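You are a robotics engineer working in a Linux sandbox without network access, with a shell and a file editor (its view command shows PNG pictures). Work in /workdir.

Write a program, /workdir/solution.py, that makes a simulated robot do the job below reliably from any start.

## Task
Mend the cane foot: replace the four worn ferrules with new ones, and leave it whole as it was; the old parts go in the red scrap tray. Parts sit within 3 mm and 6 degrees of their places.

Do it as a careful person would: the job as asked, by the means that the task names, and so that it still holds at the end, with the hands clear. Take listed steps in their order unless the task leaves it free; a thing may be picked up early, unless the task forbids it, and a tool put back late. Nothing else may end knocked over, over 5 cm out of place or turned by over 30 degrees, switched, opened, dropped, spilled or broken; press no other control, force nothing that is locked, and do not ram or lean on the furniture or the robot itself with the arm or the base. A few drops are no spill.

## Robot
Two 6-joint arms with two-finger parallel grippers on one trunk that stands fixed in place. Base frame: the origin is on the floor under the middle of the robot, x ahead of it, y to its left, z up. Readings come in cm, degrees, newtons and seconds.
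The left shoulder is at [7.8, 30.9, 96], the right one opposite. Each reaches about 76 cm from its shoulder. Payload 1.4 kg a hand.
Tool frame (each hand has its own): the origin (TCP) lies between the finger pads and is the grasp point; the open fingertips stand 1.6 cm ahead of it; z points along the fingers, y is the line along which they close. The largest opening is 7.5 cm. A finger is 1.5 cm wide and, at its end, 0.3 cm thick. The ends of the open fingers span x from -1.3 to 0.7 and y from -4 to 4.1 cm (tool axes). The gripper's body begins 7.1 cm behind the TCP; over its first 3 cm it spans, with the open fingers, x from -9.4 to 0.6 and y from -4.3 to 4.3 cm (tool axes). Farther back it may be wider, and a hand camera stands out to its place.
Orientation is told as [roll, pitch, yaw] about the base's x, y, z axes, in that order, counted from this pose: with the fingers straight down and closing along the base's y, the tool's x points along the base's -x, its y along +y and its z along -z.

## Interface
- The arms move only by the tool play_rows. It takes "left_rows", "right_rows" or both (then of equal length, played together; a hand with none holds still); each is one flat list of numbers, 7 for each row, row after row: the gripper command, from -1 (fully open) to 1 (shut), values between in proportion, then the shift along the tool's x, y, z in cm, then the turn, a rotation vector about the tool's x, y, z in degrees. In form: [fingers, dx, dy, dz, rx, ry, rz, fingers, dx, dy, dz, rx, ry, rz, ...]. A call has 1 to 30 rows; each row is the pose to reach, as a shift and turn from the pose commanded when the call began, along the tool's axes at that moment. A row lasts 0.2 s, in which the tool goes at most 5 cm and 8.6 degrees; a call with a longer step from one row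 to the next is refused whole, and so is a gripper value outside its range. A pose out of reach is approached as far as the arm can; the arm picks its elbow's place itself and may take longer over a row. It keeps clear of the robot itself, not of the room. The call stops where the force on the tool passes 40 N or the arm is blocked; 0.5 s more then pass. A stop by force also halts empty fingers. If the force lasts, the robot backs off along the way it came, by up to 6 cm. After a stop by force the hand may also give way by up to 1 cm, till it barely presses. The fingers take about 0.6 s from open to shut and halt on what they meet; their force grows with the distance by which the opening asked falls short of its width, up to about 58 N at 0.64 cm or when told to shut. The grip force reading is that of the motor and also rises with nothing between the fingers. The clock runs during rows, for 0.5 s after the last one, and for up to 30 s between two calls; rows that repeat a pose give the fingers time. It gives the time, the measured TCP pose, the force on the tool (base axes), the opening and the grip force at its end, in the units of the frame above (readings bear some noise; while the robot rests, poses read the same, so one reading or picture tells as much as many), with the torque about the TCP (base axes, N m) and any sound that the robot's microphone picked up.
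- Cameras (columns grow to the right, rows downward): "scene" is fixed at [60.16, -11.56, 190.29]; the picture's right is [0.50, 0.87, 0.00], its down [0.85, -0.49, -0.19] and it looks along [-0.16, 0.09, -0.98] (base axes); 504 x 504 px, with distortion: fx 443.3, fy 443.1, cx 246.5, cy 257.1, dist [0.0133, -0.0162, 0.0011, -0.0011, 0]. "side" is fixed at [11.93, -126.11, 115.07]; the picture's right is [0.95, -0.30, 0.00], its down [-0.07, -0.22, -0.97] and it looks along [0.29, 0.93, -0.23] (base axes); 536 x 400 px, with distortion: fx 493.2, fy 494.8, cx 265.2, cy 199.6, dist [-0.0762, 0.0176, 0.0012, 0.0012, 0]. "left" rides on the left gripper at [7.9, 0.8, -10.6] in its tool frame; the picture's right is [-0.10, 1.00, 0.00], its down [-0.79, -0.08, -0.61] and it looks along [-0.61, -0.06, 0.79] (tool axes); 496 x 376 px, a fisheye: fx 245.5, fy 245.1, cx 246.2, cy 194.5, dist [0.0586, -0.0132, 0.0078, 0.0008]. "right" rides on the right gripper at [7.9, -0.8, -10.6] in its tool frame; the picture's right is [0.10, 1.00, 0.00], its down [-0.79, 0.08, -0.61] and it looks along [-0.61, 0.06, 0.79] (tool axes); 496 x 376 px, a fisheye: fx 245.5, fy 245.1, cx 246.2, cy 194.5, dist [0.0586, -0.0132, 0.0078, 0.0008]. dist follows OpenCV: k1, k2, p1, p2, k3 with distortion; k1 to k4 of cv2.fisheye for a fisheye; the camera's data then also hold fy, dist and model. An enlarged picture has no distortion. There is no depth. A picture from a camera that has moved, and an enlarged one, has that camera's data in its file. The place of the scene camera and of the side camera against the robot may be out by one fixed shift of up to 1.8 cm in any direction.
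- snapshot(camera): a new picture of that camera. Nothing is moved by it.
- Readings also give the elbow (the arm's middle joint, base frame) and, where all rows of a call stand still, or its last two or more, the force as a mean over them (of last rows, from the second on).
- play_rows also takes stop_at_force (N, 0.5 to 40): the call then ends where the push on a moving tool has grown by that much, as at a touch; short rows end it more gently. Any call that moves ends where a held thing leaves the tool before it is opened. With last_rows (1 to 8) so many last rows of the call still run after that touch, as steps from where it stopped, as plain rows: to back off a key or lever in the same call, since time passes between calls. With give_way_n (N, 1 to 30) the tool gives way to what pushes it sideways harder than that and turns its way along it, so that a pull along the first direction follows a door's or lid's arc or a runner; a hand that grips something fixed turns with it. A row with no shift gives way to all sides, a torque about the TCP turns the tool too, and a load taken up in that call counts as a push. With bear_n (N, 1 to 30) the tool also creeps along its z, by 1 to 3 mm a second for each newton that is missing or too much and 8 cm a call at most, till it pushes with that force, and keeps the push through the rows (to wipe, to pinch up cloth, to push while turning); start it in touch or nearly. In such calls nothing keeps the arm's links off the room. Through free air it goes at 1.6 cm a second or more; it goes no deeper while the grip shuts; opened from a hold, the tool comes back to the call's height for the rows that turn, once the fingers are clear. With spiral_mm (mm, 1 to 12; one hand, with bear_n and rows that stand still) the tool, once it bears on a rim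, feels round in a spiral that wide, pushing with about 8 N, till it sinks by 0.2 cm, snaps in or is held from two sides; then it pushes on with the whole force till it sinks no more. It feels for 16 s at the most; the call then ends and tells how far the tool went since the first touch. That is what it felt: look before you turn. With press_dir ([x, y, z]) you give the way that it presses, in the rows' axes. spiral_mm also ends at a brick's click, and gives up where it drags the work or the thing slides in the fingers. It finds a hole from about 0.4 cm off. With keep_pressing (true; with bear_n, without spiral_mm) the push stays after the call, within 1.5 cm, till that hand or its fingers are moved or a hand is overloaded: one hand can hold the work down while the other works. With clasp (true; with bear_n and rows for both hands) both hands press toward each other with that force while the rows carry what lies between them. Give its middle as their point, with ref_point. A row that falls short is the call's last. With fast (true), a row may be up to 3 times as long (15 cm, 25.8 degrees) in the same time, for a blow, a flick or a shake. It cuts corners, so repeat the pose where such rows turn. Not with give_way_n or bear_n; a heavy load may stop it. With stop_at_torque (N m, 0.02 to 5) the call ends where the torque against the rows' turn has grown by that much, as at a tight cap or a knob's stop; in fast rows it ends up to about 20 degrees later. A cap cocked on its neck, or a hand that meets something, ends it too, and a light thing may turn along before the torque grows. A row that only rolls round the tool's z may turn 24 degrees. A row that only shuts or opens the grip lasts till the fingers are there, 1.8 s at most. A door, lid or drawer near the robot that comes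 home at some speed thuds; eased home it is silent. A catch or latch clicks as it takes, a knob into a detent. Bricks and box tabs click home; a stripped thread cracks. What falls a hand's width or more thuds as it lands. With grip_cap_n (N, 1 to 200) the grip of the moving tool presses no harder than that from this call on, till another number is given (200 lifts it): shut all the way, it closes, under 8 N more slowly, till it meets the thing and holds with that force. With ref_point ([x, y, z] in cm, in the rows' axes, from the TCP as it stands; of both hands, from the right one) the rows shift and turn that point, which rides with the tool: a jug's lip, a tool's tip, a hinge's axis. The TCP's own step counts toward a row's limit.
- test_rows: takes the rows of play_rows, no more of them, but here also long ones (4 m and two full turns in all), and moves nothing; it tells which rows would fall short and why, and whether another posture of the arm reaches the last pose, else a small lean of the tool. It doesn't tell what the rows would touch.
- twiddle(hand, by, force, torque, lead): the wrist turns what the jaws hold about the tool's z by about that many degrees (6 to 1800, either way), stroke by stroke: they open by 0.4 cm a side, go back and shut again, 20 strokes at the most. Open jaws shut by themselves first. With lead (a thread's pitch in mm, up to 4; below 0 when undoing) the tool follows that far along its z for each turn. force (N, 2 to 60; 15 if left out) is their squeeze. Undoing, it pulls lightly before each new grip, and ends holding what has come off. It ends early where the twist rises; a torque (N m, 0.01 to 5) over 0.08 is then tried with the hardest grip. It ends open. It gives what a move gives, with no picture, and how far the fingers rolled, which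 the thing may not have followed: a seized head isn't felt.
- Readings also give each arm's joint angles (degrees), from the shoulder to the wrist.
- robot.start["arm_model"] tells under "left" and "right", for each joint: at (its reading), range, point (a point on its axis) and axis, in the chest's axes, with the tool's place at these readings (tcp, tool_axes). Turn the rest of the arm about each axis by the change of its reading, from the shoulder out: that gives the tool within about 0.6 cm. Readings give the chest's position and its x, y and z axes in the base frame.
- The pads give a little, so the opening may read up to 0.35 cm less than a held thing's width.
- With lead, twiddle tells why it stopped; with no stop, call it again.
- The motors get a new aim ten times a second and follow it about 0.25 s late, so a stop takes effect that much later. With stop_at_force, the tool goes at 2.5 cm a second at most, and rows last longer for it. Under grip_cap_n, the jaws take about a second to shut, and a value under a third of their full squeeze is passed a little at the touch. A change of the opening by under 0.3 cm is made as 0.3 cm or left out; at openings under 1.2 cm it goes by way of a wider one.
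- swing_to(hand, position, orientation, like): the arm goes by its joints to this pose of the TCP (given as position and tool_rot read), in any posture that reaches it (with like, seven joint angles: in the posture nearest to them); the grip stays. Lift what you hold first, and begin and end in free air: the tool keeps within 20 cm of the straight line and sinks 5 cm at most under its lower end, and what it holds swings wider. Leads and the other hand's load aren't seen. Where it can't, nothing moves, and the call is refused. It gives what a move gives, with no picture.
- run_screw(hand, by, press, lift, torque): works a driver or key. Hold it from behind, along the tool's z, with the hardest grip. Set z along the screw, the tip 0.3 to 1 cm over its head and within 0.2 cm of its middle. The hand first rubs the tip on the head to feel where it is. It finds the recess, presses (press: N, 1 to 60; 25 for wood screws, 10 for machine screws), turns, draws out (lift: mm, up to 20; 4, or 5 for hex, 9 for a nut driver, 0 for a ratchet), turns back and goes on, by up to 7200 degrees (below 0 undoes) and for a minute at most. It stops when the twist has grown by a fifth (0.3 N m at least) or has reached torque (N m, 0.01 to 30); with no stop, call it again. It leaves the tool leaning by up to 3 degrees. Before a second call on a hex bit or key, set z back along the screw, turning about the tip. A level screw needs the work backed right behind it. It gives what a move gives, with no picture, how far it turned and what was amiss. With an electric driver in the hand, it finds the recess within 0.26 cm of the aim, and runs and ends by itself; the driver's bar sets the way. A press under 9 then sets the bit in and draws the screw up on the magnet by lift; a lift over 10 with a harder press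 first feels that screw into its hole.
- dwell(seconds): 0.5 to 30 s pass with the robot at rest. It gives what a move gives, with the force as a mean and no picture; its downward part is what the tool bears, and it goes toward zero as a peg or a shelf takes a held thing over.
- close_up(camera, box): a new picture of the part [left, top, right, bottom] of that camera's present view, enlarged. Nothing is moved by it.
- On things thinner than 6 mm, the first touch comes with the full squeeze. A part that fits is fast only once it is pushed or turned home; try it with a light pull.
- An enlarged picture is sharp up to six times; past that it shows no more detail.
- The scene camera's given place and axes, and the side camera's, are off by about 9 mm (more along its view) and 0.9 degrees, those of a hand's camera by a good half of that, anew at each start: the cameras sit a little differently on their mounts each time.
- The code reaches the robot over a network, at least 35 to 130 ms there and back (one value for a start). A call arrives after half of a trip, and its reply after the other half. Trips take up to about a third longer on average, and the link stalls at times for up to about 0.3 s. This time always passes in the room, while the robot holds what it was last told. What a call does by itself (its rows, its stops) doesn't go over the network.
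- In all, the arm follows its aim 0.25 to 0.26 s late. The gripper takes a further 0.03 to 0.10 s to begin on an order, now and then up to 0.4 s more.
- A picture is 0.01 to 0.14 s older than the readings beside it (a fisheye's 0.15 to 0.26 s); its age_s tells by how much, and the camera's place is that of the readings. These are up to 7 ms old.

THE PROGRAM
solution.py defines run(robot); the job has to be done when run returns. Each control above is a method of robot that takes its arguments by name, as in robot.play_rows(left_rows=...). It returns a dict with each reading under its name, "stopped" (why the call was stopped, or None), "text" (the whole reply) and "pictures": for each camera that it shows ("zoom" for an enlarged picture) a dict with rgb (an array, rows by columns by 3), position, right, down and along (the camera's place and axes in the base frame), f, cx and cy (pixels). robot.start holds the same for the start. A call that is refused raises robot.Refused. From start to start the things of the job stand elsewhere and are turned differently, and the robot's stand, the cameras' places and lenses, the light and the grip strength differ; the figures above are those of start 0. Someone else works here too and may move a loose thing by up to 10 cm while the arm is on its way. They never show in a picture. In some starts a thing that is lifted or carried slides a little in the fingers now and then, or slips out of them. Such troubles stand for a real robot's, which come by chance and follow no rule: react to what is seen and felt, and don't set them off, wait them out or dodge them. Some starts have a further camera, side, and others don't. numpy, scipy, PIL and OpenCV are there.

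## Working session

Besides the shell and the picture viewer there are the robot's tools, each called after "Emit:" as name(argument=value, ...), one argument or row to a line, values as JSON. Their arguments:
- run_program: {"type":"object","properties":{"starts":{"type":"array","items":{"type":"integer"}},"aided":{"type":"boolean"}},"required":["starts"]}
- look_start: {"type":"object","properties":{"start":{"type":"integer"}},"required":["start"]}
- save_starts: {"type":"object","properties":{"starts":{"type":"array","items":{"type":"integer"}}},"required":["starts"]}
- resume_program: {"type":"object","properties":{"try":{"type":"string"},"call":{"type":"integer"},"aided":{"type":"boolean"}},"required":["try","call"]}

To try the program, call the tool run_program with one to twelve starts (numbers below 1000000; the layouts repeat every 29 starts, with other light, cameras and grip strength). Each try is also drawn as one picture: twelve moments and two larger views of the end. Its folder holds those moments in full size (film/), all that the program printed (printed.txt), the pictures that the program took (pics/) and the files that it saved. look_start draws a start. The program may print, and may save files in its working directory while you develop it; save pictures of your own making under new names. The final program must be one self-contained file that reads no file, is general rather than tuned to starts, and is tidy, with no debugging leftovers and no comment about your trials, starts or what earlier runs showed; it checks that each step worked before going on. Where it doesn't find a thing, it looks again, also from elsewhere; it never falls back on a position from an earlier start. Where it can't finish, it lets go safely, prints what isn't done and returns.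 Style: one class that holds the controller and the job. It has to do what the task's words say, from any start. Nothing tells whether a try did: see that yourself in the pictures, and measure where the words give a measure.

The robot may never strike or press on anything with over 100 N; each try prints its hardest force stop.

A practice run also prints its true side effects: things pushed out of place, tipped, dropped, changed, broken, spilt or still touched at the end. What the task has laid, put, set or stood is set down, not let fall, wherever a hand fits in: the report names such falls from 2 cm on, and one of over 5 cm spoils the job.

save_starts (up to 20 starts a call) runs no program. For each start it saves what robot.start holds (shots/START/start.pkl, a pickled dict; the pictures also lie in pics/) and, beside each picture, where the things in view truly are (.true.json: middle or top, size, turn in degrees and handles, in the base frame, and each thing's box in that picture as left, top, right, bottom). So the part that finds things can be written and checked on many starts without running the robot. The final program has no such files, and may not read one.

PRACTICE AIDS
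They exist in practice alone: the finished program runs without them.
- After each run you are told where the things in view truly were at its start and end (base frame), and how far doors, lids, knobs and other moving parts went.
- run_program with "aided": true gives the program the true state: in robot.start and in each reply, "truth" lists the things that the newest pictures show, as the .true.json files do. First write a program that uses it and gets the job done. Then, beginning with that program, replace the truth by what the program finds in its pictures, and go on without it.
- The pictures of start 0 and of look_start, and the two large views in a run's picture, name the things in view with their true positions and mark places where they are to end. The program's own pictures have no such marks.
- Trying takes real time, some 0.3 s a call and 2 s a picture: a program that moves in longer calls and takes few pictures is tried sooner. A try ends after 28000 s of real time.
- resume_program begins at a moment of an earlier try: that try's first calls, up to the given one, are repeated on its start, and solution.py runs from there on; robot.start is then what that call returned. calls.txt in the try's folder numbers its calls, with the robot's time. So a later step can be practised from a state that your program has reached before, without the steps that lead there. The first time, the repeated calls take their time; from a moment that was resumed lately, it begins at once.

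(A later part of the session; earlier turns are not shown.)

```bash
cd /workdir && wc -l src/* dev/*.py && cat src/a_geom.py src/b_arm.py
```

```text
   294 src/a_geom.py
    92 src/b_arm.py
   184 src/c_scene.py
   165 src/d_plan.py
   827 src/e_job.py
    15 dev/a1.py
    27 dev/a2.py
    11 dev/a3.py
    26 dev/a4.py
    17 dev/a5.py
    11 dev/a6.py
    63 dev/a7.py
    21 dev/b1.py
     7 dev/b2.py
    20 dev/b3.py
    67 dev/base0.py
    14 dev/bl.py
     5 dev/build.py
    23 dev/c1.py
    10 dev/c2.py
    15 dev/c3.py
    18 dev/cam0.py
    78 dev/dbg.py
    21 dev/e1.py
    12 dev/e2.py
    25 dev/e3.py
    17 dev/k1.py
    14 dev/k2.py
    46 dev/kin.py
    29 dev/lg.py
    20 dev/mkexp.py
    23 dev/mkjob.py
   155 dev/mock.py
    12 dev/mont.py
     9 dev/pn.py
    22 dev/po.py
    18 dev/r1.py
    16 dev/s1.py
    20 dev/s2.py
    16 dev/s3.py
    21 dev/s4.py
     8 dev/s5.py
    12 dev/s6.py
    15 dev/sl.py
  1593 dev/solution_010.py
    14 dev/sum.py
    19 dev/vis.py
  4167 total
"""Mend a four-legged cane foot: pull off the worn ferrules, scrap them, push on new ones.

Lengths are in cm and angles in radians, unless a name or comment says degrees.
A ferrule's axis points from its open mouth to its head.
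"""
from contextlib import suppress
from itertools import chain
from types import SimpleNamespace as Record

import cv2
import numpy as np
from scipy.linalg import block_diag
from scipy.spatial.transform import Rotation

HANDS = ("left", "right")
UP = np.array([0.0, 0.0, 1.0])
FINGERS_DOWN = np.diag([-1.0, 1.0, -1.0])
rad = np.radians

# The parts. A solid is a list of convex pieces, each a list of (radius, place along the axis).
FERRULE = ([(1.2, -2.0), (1.4, 0.85)], [(1.4, 0.85), (1.6, 1.05), (1.6, 1.85), (1.45, 2.0)])
ROD = ([(0.8, -3.6), (0.8, 0.0)],)      # the straight end of a leg, from its top down


# ---------------------------------------------------------------- geometry

def unit(v):
    v = np.asarray(v, float)
    return v / (np.linalg.norm(v, axis=-1, keepdims=True) + 1e-12)


def turn(vector):
    """Rotation matrices of rotation vectors."""
    vector = np.asarray(vector, float)
    return Rotation.from_rotvec(vector.reshape(-1, 3)).as_matrix().reshape(vector.shape[:-1] + (3, 3))


def turn_vector(matrix):
    return Rotation.from_matrix(matrix).as_rotvec()


def turn_between(a, b):
    """The smallest rotation that takes direction a to direction b."""
    return turn(unit(np.cross(a, b)) * angle_between(a, b))


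def angle_between(a, b):
    return np.arccos(np.clip(np.sum(unit(a) * unit(b), axis=-1), -1, 1))


def frame_along(axis):
    """Rotations whose third column is the axis, and whose first is level."""
    first = unit(np.cross(UP + [1e-6, 0, 0], axis))
    return np.stack([first, np.cross(axis, first), axis], axis=-1)


def heading(angle):
    angle = np.asarray(angle, float)
    return np.stack([np.cos(angle), np.sin(angle), 0 * angle], axis=-1)


def tool_rotation(azimuth, tilt, lean=0.0):
    """Fingers pointing down, tipped by tilt toward the azimuth, then leant sideways about that direction."""
    azimuth, tilt, lean = (np.asarray(a, float)[..., None] for a in np.broadcast_arrays(azimuth, tilt, lean))
    return turn(azimuth * UP) @ turn(lean * [1, 0, 0]) @ turn(tilt * [0, -1, 0]) @ FINGERS_DOWN


def grid(*values):
    """Every combination of the values, as one flat array for each."""
    return [a.ravel() for a in np.meshgrid(*values, indexing="ij")]


# ---------------------------------------------------------------- cameras

def view_of(picture):
    u, _, v = np.linalg.svd(np.array([picture["right"], picture["down"], picture["along"]], float).T)
    return Record(rgb=np.asarray(picture["rgb"]), pos=np.array(picture["position"], float), rot=u @ v,
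                  f=np.array([picture["f"], picture.get("fy", picture["f"])], float),
                  c=np.array([picture["cx"], picture["cy"]], float),
                  model=picture.get("model"), dist=picture.get("dist"), slopes={},
                  hidden=np.zeros(np.shape(picture["rgb"])[:2], np.float32))


def distort(view, xy):
    """From the ideal image plane to the lens's."""
    r2 = np.sum(xy ** 2, axis=-1, keepdims=True)
    if view.model == "fisheye":
        r = np.sqrt(r2) + 1e-9
        t = np.arctan(r)
        return xy * t / r * np.polyval([*view.dist[::-1], 1.0], t * t)
    if view.model == "radial":
        k1, k2, p1, p2, k3 = view.dist
        r2 = np.minimum(r2, 1.5)
        slant = 2 * (xy[..., :1] * p2 + xy[..., 1:] * p1)
        return xy * (np.polyval([k3, k2, k1, 1.0], r2) + slant) + r2 * [p2, p1]
    return xy


def project(view, points):
    local = (np.asarray(points, float) - view.pos) @ view.rot
    return distort(view, local[..., :2] / np.maximum(local[..., 2:], 1e-3)) * view.f + view.c


def on_level(view, pixels, height):
    """Where the rays through these pixels meet a level plane."""
    goal = (np.asarray(pixels, float) - view.c) / view.f
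    xy = goal.copy()
    for _ in range(20):
        xy = xy + (goal - distort(view, xy))
    ray = np.concatenate([xy, np.ones_like(xy[..., :1])], axis=-1) @ view.rot.T
    return view.pos + ray * (height - view.pos[2]) / ray[..., 2:]


def in_picture(view, pixels, margin=2):
    height, width = view.rgb.shape[:2]
    return np.all((pixels > margin) & (pixels < np.array([width, height]) - 1 - margin), axis=-1)


def sample(image, pixels):
    """Interpolated values of an image at an array of pixels."""
    flat = np.clip(pixels, -9999, 9999).astype(np.float32).reshape(-1, 2)
    padded = np.resize(flat, (-(-len(flat) // 1000), 1000, 2))
    values = cv2.remap(image, padded, None, cv2.INTER_LINEAR, borderMode=cv2.BORDER_CONSTANT)
    return values.reshape((-1,) + image.shape[2:])[:len(flat)].reshape(pixels.shape[:-1] + image.shape[2:])


def tones(rgb):
    """Log brightness, and warmth (log of red over blue), which shadows hardly lower."""
    rgb = rgb.astype(np.float32) + 10
    return np.dstack([np.log(rgb.mean(axis=2)), np.log(rgb[..., 0] / rgb[..., 2])])


# ---------------------------------------------------------------- fitting outlines to pictures

def solid_outline(solid, count=130, floor=-np.inf):
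    """An outline function for a turned solid: points on its silhouette, and outward normals in the picture.

    Whatever lies lower along the axis than floor is left out."""
    angles = np.linspace(0, 2 * np.pi, 96, endpoint=False)
    pieces = [np.concatenate([r * heading(angles) + s * UP for r, s in rings]) for rings in solid]

    def outline(view, pos, rot):
        hulls = []
        for piece in pieces:
            pixels = project(view, pos + piece @ rot.T)
            order = cv2.convexHull(pixels.astype(np.float32), returnPoints=False).ravel()
            order = np.append(order, order[0])
            hulls.append((piece[order], pixels[order]))
        spacing = sum(np.linalg.norm(np.diff(p, axis=0), axis=1).sum() for _, p in hulls) / count
        points, normals = [], []
        for k, (corners, pixels) in enumerate(hulls):
            steps = np.diff(pixels, axis=0)
            run = np.r_[0, np.cumsum(np.linalg.norm(steps, axis=1))]
            at = np.arange(spacing / 2, run[-1], spacing)
            side = np.searchsorted(run, at) - 1
            part = ((at - run[side]) / (run[side + 1] - run[side]))[:, None]
            point = corners[side] + part * (corners[side + 1] - corners[side])
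            pixel = pixels[side] + part * steps[side]
            normal = unit(steps[side, ::-1] * [1, -1])
            normal *= np.sign(np.sum(normal * (pixel - pixels.mean(axis=0)), axis=1))[:, None]
            keep = point[:, 2] > floor
            for _, other in hulls[:k] + hulls[k + 1:]:
                other = other.astype(np.float32)
                keep &= [cv2.pointPolygonTest(other, (float(u), float(v)), True) < -1 for u, v in pixel]
            points.append(point[keep])
            normals.append(normal[keep])
        return pos + np.concatenate(points) @ rot.T, np.concatenate(normals)

    return outline


def joined_outline(*outlines):
    return lambda view, pos, rot: tuple(map(np.concatenate, zip(*(outline(view, pos, rot) for outline in outlines))))


def line_outline(lines, spacing=0.2):
    """An outline function for fixed polylines; outward is to the left of their way in the picture."""
    starts, ways = [], []
    for line in lines:
        for a, b in zip(line[:-1], line[1:]):
            count = max(1, round(np.linalg.norm(b - a) / spacing))
            starts += [a + (b - a) * (k + 0.5) / count for k in range(count)]
            ways += [unit(b - a)] * count
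    starts, ways = np.array(starts), np.array(ways)

    def outline(view, pos, rot):
        points = pos + starts @ rot.T
        along = project(view, points + 0.01 * ways @ rot.T) - project(view, points)
        return points, unit(along[:, ::-1] * [1, -1])

    return outline


def edge_strength(view, pixels, normals, blur, shade):
    """How much the picture looks like the rim of a thing of that shade at each pixel, from about 0 to 1."""
    blur = 2 ** (round(2 * np.log2(blur)) / 2)
    if blur not in view.slopes:
        smooth = cv2.GaussianBlur(tones(view.rgb), (0, 0), blur) * np.float32(2.5 * blur / 8)
        view.slopes[blur] = np.dstack([cv2.Sobel(smooth, -1, 1, 0), cv2.Sobel(smooth, -1, 0, 1)])
    slopes = sample(view.slopes[blur], pixels)
    nx, ny = normals[:, :1].astype(np.float32), normals[:, 1:].astype(np.float32)
    across = slopes[..., :2] * nx + slopes[..., 2:] * ny
    along = np.abs(slopes[..., :2] * ny - slopes[..., 2:] * nx)
    light, warm = across[..., 0], across[..., 1]
    if shade == "black":
        step = light + 1.5 * warm
    elif shade == "grey":
        step = np.abs(light) + np.maximum(2.5 * warm, -warm)
    else:
        step = 1.5 * np.abs(light) + 1.5 * np.abs(warm)
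    return np.maximum(np.tanh((step - 0.7 * (along[..., 0] + along[..., 1])) / 0.6), -0.2)


def linearise(view, outline, pos, rot, basis):
    """The outline's visible pixels, their normals, how they move with each column of the basis, and their share."""
    points, normals = outline(view, pos, rot)
    pixels = project(view, points)
    seen = in_picture(view, pixels, 3) & (sample(view.hidden, pixels) < 0.5)
    points, normals, pixels = points[seen], normals[seen], pixels[seen]
    moves = basis[:3].T[:, None] + np.cross(basis[3:].T[:, None], points - pos)
    return pixels, normals, (project(view, points + 0.01 * moves) - pixels) / 0.01, seen.mean()


def fit_outline(view, outline, pos, rots, spread, lean, shade, frame=np.eye(3), tries=3, flaw=lambda pos, rot: 0):
    """The pose near pos and one of the rots at which the outline best follows the picture's edges.

    spread (cm) and lean (radians) tell how unsure the given pose is along and about the frame's axes.
    The result's score is about 1 for a crisp, whole outline, less the flaw of that pose."""
    rng = np.random.default_rng(0)
    basis = block_diag(frame * spread, frame * lean)

    def posed(rot, z):
        change = basis @ z
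        return pos + change[:3], turn(change[3:]) @ rot

    def search(rot, z, offsets, blur):
        pixels, normals, motion, _ = linearise(view, outline, *posed(rot, z), basis)
        if len(pixels) < 12:
            return z + offsets, np.full(len(offsets), -1.0), np.zeros((len(offsets), 2))
        some = slice(None, None, max(1, len(pixels) // 50))
        moved = (offsets @ motion[:, some].reshape(6, -1)).reshape(len(offsets), -1, 2)
        score = edge_strength(view, pixels[some] + moved, normals[some], blur, shade).mean(axis=1)
        return z + offsets, score - 0.006 * np.sum((z + offsets) ** 2, axis=1), moved.mean(axis=1)

    pixels, _, motion, _ = linearise(view, outline, pos, rots[0], basis)
    best = Record(pos=pos, rot=rots[0], axis=rots[0][:, 2], score=0.0, rank=-1.0)
    if len(pixels) < 12:
        return best
    reach = np.sqrt(np.mean(np.sum(motion ** 2, axis=2), axis=1)) + 1e-6
    coarse = float(np.clip(reach.max() / 7, 1.5, np.ptp(pixels, axis=0).max() / 18 + 1.5))
    offsets = rng.normal(size=(max(1200, 7000 // len(rots)), 6)) * np.where(reach > 0.6 * reach.max(), 1.5, 0.9)
    zs, scores, shifts = map(np.concatenate, zip(*(search(rot, np.zeros(6), offsets, coarse) for rot in rots)))
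    rots = np.repeat(rots, len(offsets), axis=0)
    for _ in range(tries):
        first = int(np.argmax(scores))
        z, rot, cloud = zs[first], rots[first], np.diag(np.minimum(1.0, 2.5 * coarse / reach))
        scores[(np.linalg.norm(shifts - shifts[first], axis=1) < 3 * coarse) & (rots[:, :, 2] @ rot[:, 2] > 0.8)] = -9
        for blur in np.geomspace(coarse, 1.4, 5):
            tried, score, _ = search(rot, z, rng.normal(size=(500, len(cloud))) @ cloud, blur)
            elite = tried[np.argsort(-score)[:25]]
            z = elite[:8].mean(axis=0)
            cloud = np.vstack([(elite - z) / 4, np.diag(np.minimum(0.3, 0.3 * blur / reach))])
        for width in (4.0, 3.0, 2.0, 2.0):
            z = z + snap_to_edges(view, *linearise(view, outline, *posed(rot, z), basis)[:3], z, width, shade)
        place, rot = posed(rot, z)
        pixels, normals, _, seen = linearise(view, outline, place, rot, basis)
        if len(pixels) >= 12:
            score = float(edge_strength(view, pixels, normals, 1.4, shade).mean()) * min(1.0, seen / 0.45)
            score -= flaw(place, rot)
            if score - 0.004 * z @ z > best.rank:
                best = Record(pos=place, rot=rot, axis=unit(rot[:, 2]), score=score, rank=score - 0.004 * z @ z)
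    return best


def snap_to_edges(view, pixels, normals, motion, z, width, shade):
    """One least-squares step that lays the outline on the nearest edges, to a fraction of a pixel."""
    if len(pixels) < 12:
        return np.zeros(6)
    offsets = np.arange(-width - 1, width + 1.01, 0.5)
    line = pixels + offsets[:, None, None] * normals
    smooth = cv2.GaussianBlur(view.rgb.astype(np.float32), (0, 0), 1.0)
    slope = np.linalg.norm(sample(smooth, line + 0.5 * normals) - sample(smooth, line - 0.5 * normals), axis=2)
    peak = np.argmax(slope[1:-1] * np.exp(-0.5 * (offsets[1:-1, None] / width) ** 2), axis=0) + 1
    column = np.arange(len(pixels))
    before, top, after = (slope[peak + k, column] for k in (-1, 0, 1))
    found = offsets[peak] + 0.5 * np.clip((after - before) / (2 * (2 * top - before - after) + 1e-6), -1, 1)
    trust = np.clip(edge_strength(view, line[peak, column], normals, 1.4, shade), 0, 1) * 40 / len(pixels)
    trust *= top >= np.maximum(before, after) - 0.5
    slopes = np.sum(motion * normals, axis=2).T
    step = np.zeros(6)
    for scale in (width, width / 2, width / 3, width / 3):
        weight = 4 * trust / (1 + ((found - slopes @ step) / scale) ** 2) ** 2
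        step = np.linalg.solve(slopes.T * weight @ slopes + np.eye(6), slopes.T @ (weight * found) - z)
    return step
from a_geom import *


# ---------------------------------------------------------------- the arms
# Joint vectors: bearing, upper arm's rise, elbow, wrist pitch, wrist yaw, wrist roll.

FINGERS_AHEAD = np.array([[0.0, 0, 1], [0, 1, 0], [-1, 0, 0]])
TUCKED = rad([108, -95, -85, 0, 0])                 # all joints but the bearing, with the hand drawn in
FRICTION = rad([0.35, 0.8, 0.85, 1.1, 0.6, 0.6])    # how far a moving joint trails its command, to begin with

STIFFNESS = np.array([80.0, 80, 80, 10, 10, 10])    # N m per radian


def read_pose(reading, hand):
    rot = Rotation.from_euler("xyz", reading[hand + "_tool_rot"], degrees=True).as_matrix() @ FINGERS_DOWN
    return np.array(reading[hand + "_position"], float), rot


def arm_geometry(start, hand):
    """Link lengths and joint limits, from the robot's own model."""
    model = start["arm_model"][hand]
    real = np.linalg.norm(model["axis"], axis=1) > 0.5
    axes = unit(np.array(model["axis"])[real])
    points = np.array(model["point"])[real] + start["chest position"]
    tcp = np.array(model["tcp"]) + start["chest position"]
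    rot = Rotation.from_matrix(np.array(model["tool_axes"]).T).as_matrix()
    ahead = unit((points[3] - points[0]) * [1, 1, 0])
    wrist = points[4] + axes[4] * (axes[4] @ (points[5] - points[4]))
    places = [(p - points[0]) @ ahead + 1j * p[2] for p in (*points[1:4], wrist)]
    arm = Record(base=points[0] * [1, 1, 0], shoulder=places[0], links=np.abs(np.diff(places)),
                 wrist=(wrist - tcp) @ rot, limits=np.tile([[-9.0], [9.0]], 6))
    joints = inverse(arm, tcp, rot)[0]
    signs = np.sign(np.sum(axes * turn_vector(forward(arm, joints + 0.01 * np.eye(6))[1] @ rot.T), axis=1))
    travel = rad(np.array(model["range"])[real] - np.array(model["at"])[real, None])
    arm.limits = np.sort(joints + signs * travel.T, axis=0)
    return arm


def skeleton(arm, joints):
    """The shoulder, elbow, pitch joint and wrist centre."""
    steps = arm.links * np.exp(1j * np.cumsum(joints[..., 1:4], axis=-1))
    places = arm.shoulder + np.concatenate([0 * steps[..., :1], np.cumsum(steps, axis=-1)], axis=-1)
    return arm.base + places.real[..., None] * heading(joints[..., :1]) + places.imag[..., None] * UP


def forward(arm, joints):
    angles = np.stack([-joints[..., 1:4].sum(axis=-1), joints[..., 4], joints[..., 5]], axis=-1)
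    wrist = Rotation.from_euler("YZX", angles.reshape(-1, 3)).as_matrix().reshape(angles.shape + (3,))
    rot = turn(joints[..., :1] * UP) @ wrist @ FINGERS_AHEAD
    return skeleton(arm, joints)[..., 3, :] - rot @ arm.wrist, rot


def inverse(arm, pos, rot):
    """The joints for tool poses, and how far they are from the nearest limit (below zero: out of reach)."""
    wrist = pos + rot @ arm.wrist - arm.base
    bearing = np.arctan2(wrist[..., 1], wrist[..., 0])
    m = turn(-bearing[..., None] * UP) @ rot @ FINGERS_AHEAD.T
    pitch = np.arctan2(m[..., 2, 0], m[..., 0, 0])
    yaw, roll = np.arcsin(np.clip(m[..., 1, 0], -1, 1)), np.arctan2(-m[..., 1, 2], m[..., 1, 1])
    upper, fore, neck = arm.links
    span = np.hypot(wrist[..., 0], wrist[..., 1]) + 1j * wrist[..., 2] - neck * np.exp(1j * pitch) - arm.shoulder
    elbow = -np.arccos(np.clip((np.abs(span) ** 2 - upper ** 2 - fore ** 2) / (2 * upper * fore), -1, 0.995))
    rise = np.angle(span / (upper + fore * np.exp(1j * elbow)))
    joints = np.stack([bearing, rise, elbow, pitch - rise - elbow, yaw, roll], axis=-1)
    margin = np.minimum(joints - arm.limits[0], arm.limits[1] - joints).min(axis=-1)
    return joints, np.minimum(margin, rad(4) * (upper + fore - 0.5 - np.abs(span)))


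def strain(arm, joints, force):
    """How far past a posture the joints must be commanded for the tool to exert a force, and no twist."""
    levers = (forward(arm, joints + 1e-4 * np.eye(6))[0] - forward(arm, joints)[0]) / 1e-4 / 100
    return levers @ force / STIFFNESS


def row_counts(arm, path):
    """How many rows each step of a path of postures takes at full speed."""
    pos, rot = forward(arm, path)
    cosine = (np.sum(rot[..., 1:, :, :] * rot[..., :-1, :, :], axis=(-1, -2)) - 1) / 2
    return np.maximum(np.linalg.norm(np.diff(pos, axis=-2), axis=-1) / 4.2, np.arccos(np.clip(cosine, -1, 1)) / rad(7.4))


def paced(arm, path, pace):
    """One posture for each row along a path, setting off and arriving gently."""
    if len(path) == 2:
        path = np.linspace(*path, 8)
    run = np.r_[0, np.cumsum(row_counts(arm, path))] / pace
    for count in range(1, 999):
        rows = np.arange(count)
        strides = np.minimum(1, np.minimum((rows + 1) / 1.5, (count - rows) / 2.5))
        if strides.sum() >= run[-1]:
            break
    return np.stack([np.interp(np.cumsum(strides) / strides.sum() * run[-1], run, joint) for joint in path.T], axis=1)
```

```bash
cd /workdir && cat src/c_scene.py src/d_plan.py
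```

```text
from b_arm import *


# ---------------------------------------------------------------- finding things on the table

LEG_PLACES = np.array([[-6.0, -8.5, 0], [-6, 8.5, 0], [6, 8.5, 0], [6, -8.5, 0]])
TRAY_HALF, TRAY_HEIGHT = np.array([10.0, 7.5]), 3.5
BOARD_HALF, BOARD_HEIGHT = 6.25, 1.2
PEG_PLACES = np.array([[-3.0, -3, 0], [-3, 3, 0], [3, 3, 0], [3, -3, 0]])
CELL = 1 / 3                                # of the plan, a picture of the work area from straight above
PLAN_CORNER = np.array([-15.0, -100.0])
PLAN_XY = PLAN_CORNER + CELL * np.dstack(np.mgrid[:330, :600])


def plan_of(view, height, image=None):
    points = np.dstack([PLAN_XY, np.full(PLAN_XY.shape[:2], height)])
    return sample(view.rgb if image is None else image, project(view, points))


def plan_value(plan, points):
    return sample(plan.astype(np.float32), (np.asarray(points)[..., :2] - PLAN_CORNER)[..., ::-1] / CELL)


def ring_mean(plan, inner, outer):
    radius = np.hypot(*np.mgrid[-12:13, -12:13]) * CELL
    ring = ((radius >= inner) & (radius <= outer)).astype(np.float32)
    return cv2.filter2D(plan.astype(np.float32), -1, ring / ring.sum())


def peaks(plan, count, apart):
    """The highest points of a plan, no two closer than apart, as x, y and value."""
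    plan, found = plan.copy(), []
    for _ in range(count):
        row, column = np.unravel_index(np.argmax(plan), plan.shape)
        found.append([*PLAN_XY[row, column], plan[row, column]])
        cv2.circle(plan, (int(column), int(row)), int(apart / CELL), -9.0, -1)
    return np.array(found)


def redness(rgb):
    """Above 0.25 on the tray, near zero on grey, below zero on wood."""
    logs = np.log(rgb.astype(np.float32) + 10)
    return logs[..., 0] - 2 * logs[..., 1] + logs[..., 2]


def depth_inside(mask):
    """How far each place of a plan lies inside a region; below zero outside it."""
    mask = mask.astype(np.uint8)
    inside, outside = (np.minimum(cv2.distanceTransform(m, cv2.DIST_L2, 5), 999) for m in (mask, 1 - mask))
    return CELL * (inside - outside)


def largest_region(mask):
    count, labels, stats, _ = cv2.connectedComponentsWithStats(mask.astype(np.uint8))
    return labels == 1 + np.argmax(stats[1:, cv2.CC_STAT_AREA]) if count > 1 else labels > 0


def filled_hull(mask):
    filled = np.zeros(mask.shape, np.uint8)
    if mask.any():
        cv2.fillConvexPoly(filled, cv2.convexHull(cv2.findNonZero(mask.astype(np.uint8))), 1)
    return filled > 0


def table_regions(view, table):
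    """How deep each place lies inside the table's top, and inside the leaflet that stands on it."""
    plan = plan_of(view, table)
    light, warmth = np.moveaxis(tones(plan), 2, 0)
    wood = (warmth > 0.55) & (redness(plan) < -0.05)
    lit = np.percentile(light[wood], 80)
    wood = ring_mean(wood & (light > lit - 0.5), 0, 2) > 0.95
    top = depth_inside(filled_hull(wood & largest_region(depth_inside(wood) > -10))) > -1.5
    pale = (warmth < 0.5) & (light > lit - 0.3) & (plan_of(view, table, view.hidden) < 0.5)
    printed = ring_mean(pale, 0, 3) * ring_mean(pale & (light > ring_mean(light, 0, 1) + 0.08), 0, 4)
    paper = filled_hull(largest_region(ring_mean(pale & top & (ring_mean(printed > 0.04, 0, 4) > 0.1), 0, 1) > 0.7))
    return depth_inside(top), depth_inside(paper)


def rubber_spots(plan):
    """How much each place looks like a ferrule: a dull or dark patch among warm or bright tones."""
    light, warmth = np.moveaxis(tones(plan), 2, 0)
    darker, duller = (ring_mean(tone, 2.3, 3.3) - ring_mean(tone, 0, 1.2) for tone in (light, np.minimum(warmth, 0.9)))
    contrast = duller + 0.25 * np.minimum(darker, 1) + 2 * np.minimum(darker + 0.1, 0)
    ground = ring_mean((warmth > 0.55) | (light > np.percentile(light, 90)), 2.3, 4)
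    return contrast * np.minimum(ground / 0.7, 1) * (ring_mean(plan.any(axis=2), 0, 2) > 0.99)


def looks_worn(view, ferrule):
    """Worn ferrules are grey, hardly darker than the table; new ones are black."""
    ways = heading(rad(np.arange(0, 360, 15)))
    light = tones(view.rgb)[..., 0]
    own, around = (sample(light, project(view, ferrule.pos + reach * ways)) for reach in (0.8, 2.8))
    return bool(np.median(own) - np.percentile(around, 60) > -0.5)


def shifted(plan, offset):
    """The plan's values at an offset from each place."""
    return cv2.warpAffine(plan, np.c_[np.eye(2), -offset[1::-1] / CELL], plan.shape[::-1])


def guess_cane(view, height):
    """The tops of four worn ferrules on the corners of the foot's rectangle, and how clear the faintest is.

    A worn top is a colourless bull's-eye: a bright dot, a dark ring and a pale rim."""
    plan = plan_of(view, height)
    light, warmth = np.moveaxis(tones(plan), 2, 0)
    ways = heading(rad(np.arange(0, 360, 45)))
    ring = np.array([shifted(light, 0.8 * way) for way in ways])
    rim = np.array([shifted(light, 1.25 * way) for way in ways])
    eyes = np.minimum(light - ring.max(axis=0), 0.15) + np.minimum(np.sort(rim - ring, axis=0)[2], 0.05)
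    eyes -= np.maximum(ring_mean(warmth, 0, 1.3) - 0.5, 0) + np.maximum(ring.std(axis=0) - 0.06, 0)
    tops = peaks(eyes, 30, 2.5)[:, :2] @ [1, 1j]
    first, second = (ends[:, None] for ends in grid(tops, tops))
    shape = LEG_PLACES @ [1, 1j, 0]
    stretch = (first - second) / 2 / shape[0]
    corners = (first + second) / 2 + stretch * shape
    corners = np.dstack([corners.real, corners.imag, np.full(corners.shape, height)])
    clearness = plan_value(cv2.dilate(eyes, np.ones((3, 3))), corners)
    score = np.where(np.abs(np.abs(stretch[:, 0]) - 1) < 0.18, clearness.min(axis=1) + clearness.mean(axis=1), -9)
    best = int(np.argmax(score))
    return view.pos + (corners[best] - view.pos) / np.abs(stretch[best]), float(clearness[best].min())


def find_tray(view, table, area):
    """The tray's middle and yaw whose silhouette best covers the red in a picture, and the share of it seen red."""
    reddest = cv2.blur(((redness(plan_of(view, table + 2)) > 0.25) & area).astype(np.float32), (45, 45))
    middle, around = peaks(reddest, 1, 1)[0], np.arange(-21, 21.1, 0.75)
    pixels = project(view, np.r_[middle[:2], table + TRAY_HEIGHT] + np.c_[tuple(grid(around, around, [0]))])
    pixels = pixels[in_picture(view, pixels) & (sample(view.hidden, pixels) < 0.5)]
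    if len(pixels) < 20:
        return Record(share=0.0)
    colours = sample(cv2.blur(view.rgb, (3, 3)), pixels)[None]
    red, warmth = redness(colours)[0], tones(colours)[0, :, 1]
    evidence = np.clip((red - 0.18) / 0.15, -1, 1) * np.where(red > 0.18, 1, np.clip((warmth - 0.4) / 0.2, 0, 1))
    levels = [((on_level(view, pixels, table + height) @ [1, 1j, 0]).astype(np.complex64), TRAY_HALF - inset)
              for height, inset in ((TRAY_HEIGHT, 0.0), (0.5, 0.7))]
    rng = np.random.default_rng(0)
    tried = np.c_[middle[:2] + 2.5 * rng.normal(size=(1500, 2)), rng.uniform(0, np.pi, 1500)]
    for width in (1.0, 0.5, 0.25, 0.1, 0.0):
        inside = False
        for places, half in levels:
            local = (places - (tried[:, :2] @ [1, 1j])[:, None]) * np.exp(-1j * tried[:, 2:])
            inside = inside | (np.abs(local.real) < half[0]) & (np.abs(local.imag) < half[1])
        order = np.argsort(1.5 * np.linalg.norm(tried[:, :2] - middle[:2], axis=1) - inside @ evidence)
        share = np.sum(evidence[inside[order[0]]] > 0.5) / max(inside[order[0]].sum(), 60)
        tried = np.repeat(tried[order[:15]], 15, axis=0) + width * rng.normal(size=(225, 3)) * [1, 1, 0.1]
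    return Record(pos=np.r_[tried[0, :2], table], yaw=tried[0, 2], share=float(share))


def depth_in_tray(tray, points):
    """How far inside the tray's rim the points lie, as seen from above."""
    return np.min(TRAY_HALF - np.abs((points[..., :2] - tray.pos[:2]) @ turn(tray.yaw * UP)[:2, :2]), axis=-1)


def tray_has_moved(view, tray):
    """Whether red shows well outside the place where the tray stood, or wood well inside it."""
    height, depth = tray.pos[2] + 2, depth_in_tray(tray, PLAN_XY)
    plan = plan_of(view, height)
    red, wood = redness(plan) > 0.25, (redness(plan) < -0.05) & (tones(plan)[..., 1] > 0.55)
    amiss = (red & (depth < -2) & (depth > -12)) | (wood & (depth > 2))
    return np.sum(amiss & (plan_of(view, height, view.hidden) < 0.5)) * CELL ** 2 > 8


def find_board(view, table):
    """The peg board is wood on wood: it is told by its straight rim and its four pegs."""
    plan = plan_of(view, table + BOARD_HEIGHT)
    light, warmth = np.moveaxis(tones(plan), 2, 0)
    wood = cv2.erode(((warmth > 0.6) & (redness(plan) < 0.1)).astype(np.float32), np.ones((3, 3)))
    smooth = cv2.GaussianBlur(light, (0, 0), 0.7)
    slope = np.dstack([cv2.Sobel(smooth, -1, 0, 1), cv2.Sobel(smooth, -1, 1, 0)]) / 8
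    knobs = np.minimum(ring_mean(np.minimum(np.linalg.norm(slope, axis=2), 0.08) * wood, 0.3, 1.0), 0.04)
    offsets = CELL * np.dstack(np.mgrid[-32:33, -32:33]) @ [1, 1j]
    best = Record(score=-1.0)
    for yaw in rad(np.arange(0, 90, 4)):
        local, score = offsets * np.exp(-1j * yaw), 0
        for across, along, normal in ((local.real, local.imag, yaw), (local.imag, local.real, yaw + np.pi / 2)):
            edge = np.abs(slope @ heading(normal)[:2]) - np.abs(slope @ heading(normal + np.pi / 2)[:2])
            rim = (np.abs(np.abs(across) - BOARD_HALF - 0.1) < 0.35) & (np.abs(along) < BOARD_HALF)
            score = score + cv2.filter2D((np.clip(edge, -0.04, 0.04) * wood).astype(np.float32), -1, rim / rim.sum())
        pegs = np.min([shifted(knobs, turn(yaw * UP) @ peg) for peg in PEG_PLACES], axis=0)
        x, y, value = peaks(score + pegs, 1, 1)[0]
        if value > best.score:
            best = Record(pos=np.array([x, y, table]), yaw=yaw, score=value)
    return best
from c_scene import *


# ---------------------------------------------------------------- room for the hand

FOOT_HEIGHT = 12.4                          # from the table to a seated ferrule's top
ROD_TOP = 0.8                               # from a seated ferrule's middle to the top of the leg in it
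FULL_OPENING = 7.5
FIRM_GRIP, LIGHT_GRIP = 200, 3              # N; off its leg, a ferrule gives in a firm grip and no longer fits
RELAY = 3.0                                 # what laying a ferrule down and taking it anew adds to a plan's cost
HOVER = 5.0                                 # how far above a grasp the hand stops to look
PINCH = np.array([-0.2, 0.0, 0.7])          # where the pads meet a ferrule, in the tool frame
LENS = np.array([7.9, 0.0, -10.6])          # roughly where a hand's camera is, in the tool frame
LYING = rad(82)                             # between the vertical and the axis of a ferrule that lies flat
HEAD, NECK, WAIST = 1.4, 1.05, -0.4         # places along a ferrule's axis at which it is taken
TUGS = (28, 35, 42)                         # N; the forces tried in turn to pull a ferrule off or push it home

# Balls (x, y, z, radius) that cover the hand, in the tool frame. A finger's y counts from its pad.
FINGER_BALLS = np.array([
    (-0.35, 0.15, 1.35, 0.25), (0.35, 0.15, 1.3, 0.25), (-1.2, 0.2, 0.4, 0.35), (0.35, 0.2, 0.2, 0.35),
    (-2.2, 0.4, -1.2, 0.55), (0.1, 0.4, -1.2, 0.6), (-3.2, 0.7, -3.0, 0.8), (-0.3, 0.8, -3.0, 1.0),
    (-1.0, 1.9, -5.8, 1.8), (-4.4, 1.2, -5.6, 1.4), (-8.2, 0.6, -6.5, 1.1)])
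BODY_BALLS = np.array([(x, y, -8.7, 1.9) for x in (-7.6, -4.4, -1.2) for y in (-2.6, 2.6)] + [
    (-4.4, 0, -12, 3.2), (2, 0, -12, 0.7), (5, 0, -12, 0.7), (9, 0, -12, 2.3)])


def arm_balls(arm, joints, opening, hold=None):
    """Balls that cover the hand, what it holds, and the arm; the last three are the upper arm's."""
    finger = FINGER_BALLS + [0, opening / 2, 0, 0]
    load = [] if hold is None else [(*(hold.pos + s * hold.axis), 1.6) for s in (-1, 1)]
    hand = np.vstack([finger, finger * [1, -1, 1, 1], *load, BODY_BALLS])
    doubt = 0.06 * np.maximum(np.linalg.norm(hand[:, :3], axis=1) - 2, 0)
    pos, rot = forward(arm, joints)
    shoulder, elbow, neck, wrist = np.moveaxis(skeleton(arm, joints), -2, 0)
    pitch = joints[..., 1:4].sum(axis=-1)[..., None]
    motor = wrist + 5.5 * (np.cos(pitch) * UP - np.sin(pitch) * heading(joints[..., 0]))
    links = [wrist, motor, *np.linspace(neck, elbow, 5), *np.linspace(elbow, shoulder, 4)[1:]]
    centres = np.concatenate([pos[..., None, :] + hand[:, :3] @ np.swapaxes(rot, -1, -2), np.stack(links, axis=-2)], -2)
    return centres, np.r_[hand[:, 3] + doubt, 4.5, 5.0, [6.0] * 5, [5.0] * 3]


def block(pos, half, rot=np.eye(3), rounding=0.0, soft=False):
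    """A rounded box that is in the way. Touching a soft one does no harm, but may spoil a grasp."""
    return Record(pos=np.asarray(pos, float), half=np.asarray(half, float), rot=rot, rounding=rounding, soft=soft)


def bar(a, b, radius, soft=False):
    return block((a + b) / 2, [0, 0, np.linalg.norm(b - a) / 2], frame_along(unit(b - a)), radius, soft)


def distance_to(obstacle, points):
    beyond = np.abs((points - obstacle.pos) @ obstacle.rot) - obstacle.half
    x, y, z = np.moveaxis(beyond, -1, 0)
    outside = np.maximum(beyond, 0)
    inside = np.minimum(np.maximum(np.maximum(x, y), z), 0)
    return np.sqrt(np.einsum("...i,...i", outside, outside)) + inside - obstacle.rounding


def gaps(room, arm, joints, opening, hold=None):
    """For each posture, the smallest gaps to the table, to hard things and to soft things."""
    centres, radii = arm_balls(arm, joints, opening, hold)
    camera, upper_arm = centres[:, -11], centres[:, -4:]
    hard = np.linalg.norm(upper_arm - camera[:, None], axis=2).min(axis=1) - 7.5
    centres, radii = centres[:, :-3], radii[:-3]
    height = centres[..., 2] - room.table
    soft = np.min((height - 2.5 * plan_value(room.paper, centres)) / 2.7 - radii, axis=1)
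    for obstacle in room.blocks:
        which = np.flatnonzero(distance_to(obstacle, centres[:, -12]) < 25)
        least = soft if obstacle.soft else hard
        least[which] = np.minimum(least[which], np.min(distance_to(obstacle, centres[which]) - radii, axis=1))
    return np.min(height - radii, axis=1), hard, soft


def pose_costs(room, arm, pos, rot, opening, rises=(0, HOVER / 2, HOVER)):
    """How awkward each tool pose is, the way straight down to it included; infinite where it can't be done."""
    costs = np.full(len(pos), np.inf)
    which = np.flatnonzero((rot[:, 2, 2] < -np.cos(rad(66))) & (np.abs(rot[:, 2, 1]) < 0.3))
    joints, margin = inverse(arm, pos[which] + np.multiply.outer(rises, UP)[:, None], rot[which])
    margin = margin.min(axis=0)
    reached = margin > rad(4)
    if not reached.any():
        return costs
    which, joints, margin = which[reached], joints[:, reached], margin[reached]
    table, hard, soft = (gap.reshape(len(rises), -1).min(axis=0) for gap in gaps(room, arm, joints.reshape(-1, 6), opening))
    sight = pos[which] + np.multiply.outer([0.3, 0.45, 0.6, 0.75], rot[which] @ LENS + HOVER * UP)
    clear = np.min([distance_to(obstacle, sight).min(axis=0) for obstacle in room.blocks if not obstacle.soft], axis=0)
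    cost = (3 * np.maximum(1 - margin / rad(16), 0) ** 2 + 4 * np.maximum(0.55 - table, 0)
            + 3 * np.maximum(1 - hard / 2, 0) ** 2 + 2 * np.maximum(0.7 - soft, 0) + 2 * np.maximum(1.3 - clear, 0)
            + 3 * np.abs(rot[which, 2, 1]) + (rot[which, 2, 0] + 0.25) ** 2 + 0.1 * joints[0, :, 5] ** 2)
    costs[which] = np.where((table > 0.15) & (hard > 0), cost, np.inf)
    return costs


def ferrule_axis(way, tilt):
    way, tilt = np.broadcast_arrays(way, tilt)
    return np.sin(tilt)[..., None] * heading(way) + np.cos(tilt)[..., None] * UP


def hold_across(slope, place, pinch=PINCH):
    """A ferrule between the pads; it would stand mouth down with the tool tilted by slope."""
    axis = -np.array([np.sin(slope), 0, np.cos(slope)])
    return Record(pos=pinch - place * axis, axis=axis, width=3.2, cost=1.5 if place == WAIST else 0.0)


def hold_askew(way, tilt):
    """A lying ferrule end to end or aslant between the pads, for places where the hand can't turn far enough."""
    return Record(pos=PINCH + [0, 0, 0.2], axis=ferrule_axis(way, LYING) @ tool_rotation(0, tilt),
                  width=4.0 * abs(np.sin(way)) + 3.2 * abs(np.cos(way)), cost=1.5 + 3 * abs(np.sin(2 * way)))


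def place_held(hold):
    """Where the pads are on a ferrule: how far along its axis, and how far off it."""
    offset = PINCH - hold.pos
    return offset @ hold.axis, np.linalg.norm(np.cross(offset, hold.axis))


NECK_HOLDS = [hold_across(slope, NECK) for slope in rad(np.arange(-180, 180, 5))]
HOLDS = (NECK_HOLDS + [hold_across(slope, WAIST) for slope in rad(np.arange(-180, 180, 5))]
         + list(map(hold_askew, *grid(rad([-155, -115, -90, -65, -25, 25, 65, 90, 115, 155]), rad([5, 20, 35, 45])))))


def tool_poses(hold, places, axes):
    """The tool poses that put a held ferrule at each place with each axis: one for every roll about that axis."""
    first = unit(np.cross([0, 1.0, 0] if abs(hold.axis[1]) < 0.7 else UP, hold.axis))
    inside = np.stack([np.cross(hold.axis, first), -first, hold.axis])
    rot = frame_along(axes)[:, None] @ (turn(rad(np.arange(0, 360, 7.5))[:, None] * UP) @ inside)
    return places[:, None] - rot @ hold.pos, rot


def best_poses(room, arm, holds, places, axes, **how):
    """For each hold and each pose of the ferrule: the least cost, and the tool pose that has it."""
    pos, rot = (np.array(part) for part in zip(*(tool_poses(hold, places, axes) for hold in holds)))
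    costs = np.empty(pos.shape[:3])
    for width in {hold.width for hold in holds}:
        some = np.array([hold.width == width for hold in holds])
        costs[some] = pose_costs(room, arm, pos[some].reshape(-1, 3), rot[some].reshape(-1, 3, 3), width + 1.6,
                                 **how).reshape(costs[some].shape)
    best = (*np.indices(costs.shape[:2]), np.argmin(costs, axis=2))
    return costs[best], pos[best], rot[best]


def resting_height(axis):
    """How high a ferrule's middle is when its lowest point touches the ground."""
    radius, place = np.concatenate(FERRULE).T
    return np.max(radius * np.hypot(axis[..., :1], axis[..., 1:2]) - place * axis[..., 2:], axis=-1)


def route(room, arm, goal):
    """The stretches of a short, safe way from the arm's posture to the goal, or None."""
    def ways_out(joints):
        pos, rot = forward(arm, joints)
        rises = np.array([3.0, 7, 12, 18])[:, None]
        raised, margin = inverse(arm, pos + rises * UP - rises ** 2 / 40 * heading(joints[0]), np.tile(rot, (4, 1, 1)))
        return [joints, *raised[margin > 0], np.r_[joints[0], TUCKED]]

    corners = np.array([(arm.joints, a, b, goal) for a in ways_out(arm.joints) for b in ways_out(goal)])
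    stretches = [np.linspace(corners[:, k], corners[:, k + 1], count, axis=1) for k, count in enumerate((8, 30, 8))]
    paths = np.concatenate(stretches, axis=1)
    gap = np.min(gaps(room, arm, paths.reshape(-1, 6), arm.opening, arm.hold), axis=0).reshape(len(paths), -1)
    lengths = row_counts(arm, paths)
    cost = np.sum(lengths * (1 + 12 * np.exp(-np.maximum(gap[:, 1:], -5) / 0.8)), axis=1)
    best = int(np.argmin(cost))
    if gap[best].min() < min(0, gap[best, 0], gap[best, -1]) - 0.7:
        return None
    return [stretch[best] for stretch in stretches if np.ptp(stretch[best], axis=0).max() > 1e-6]
```

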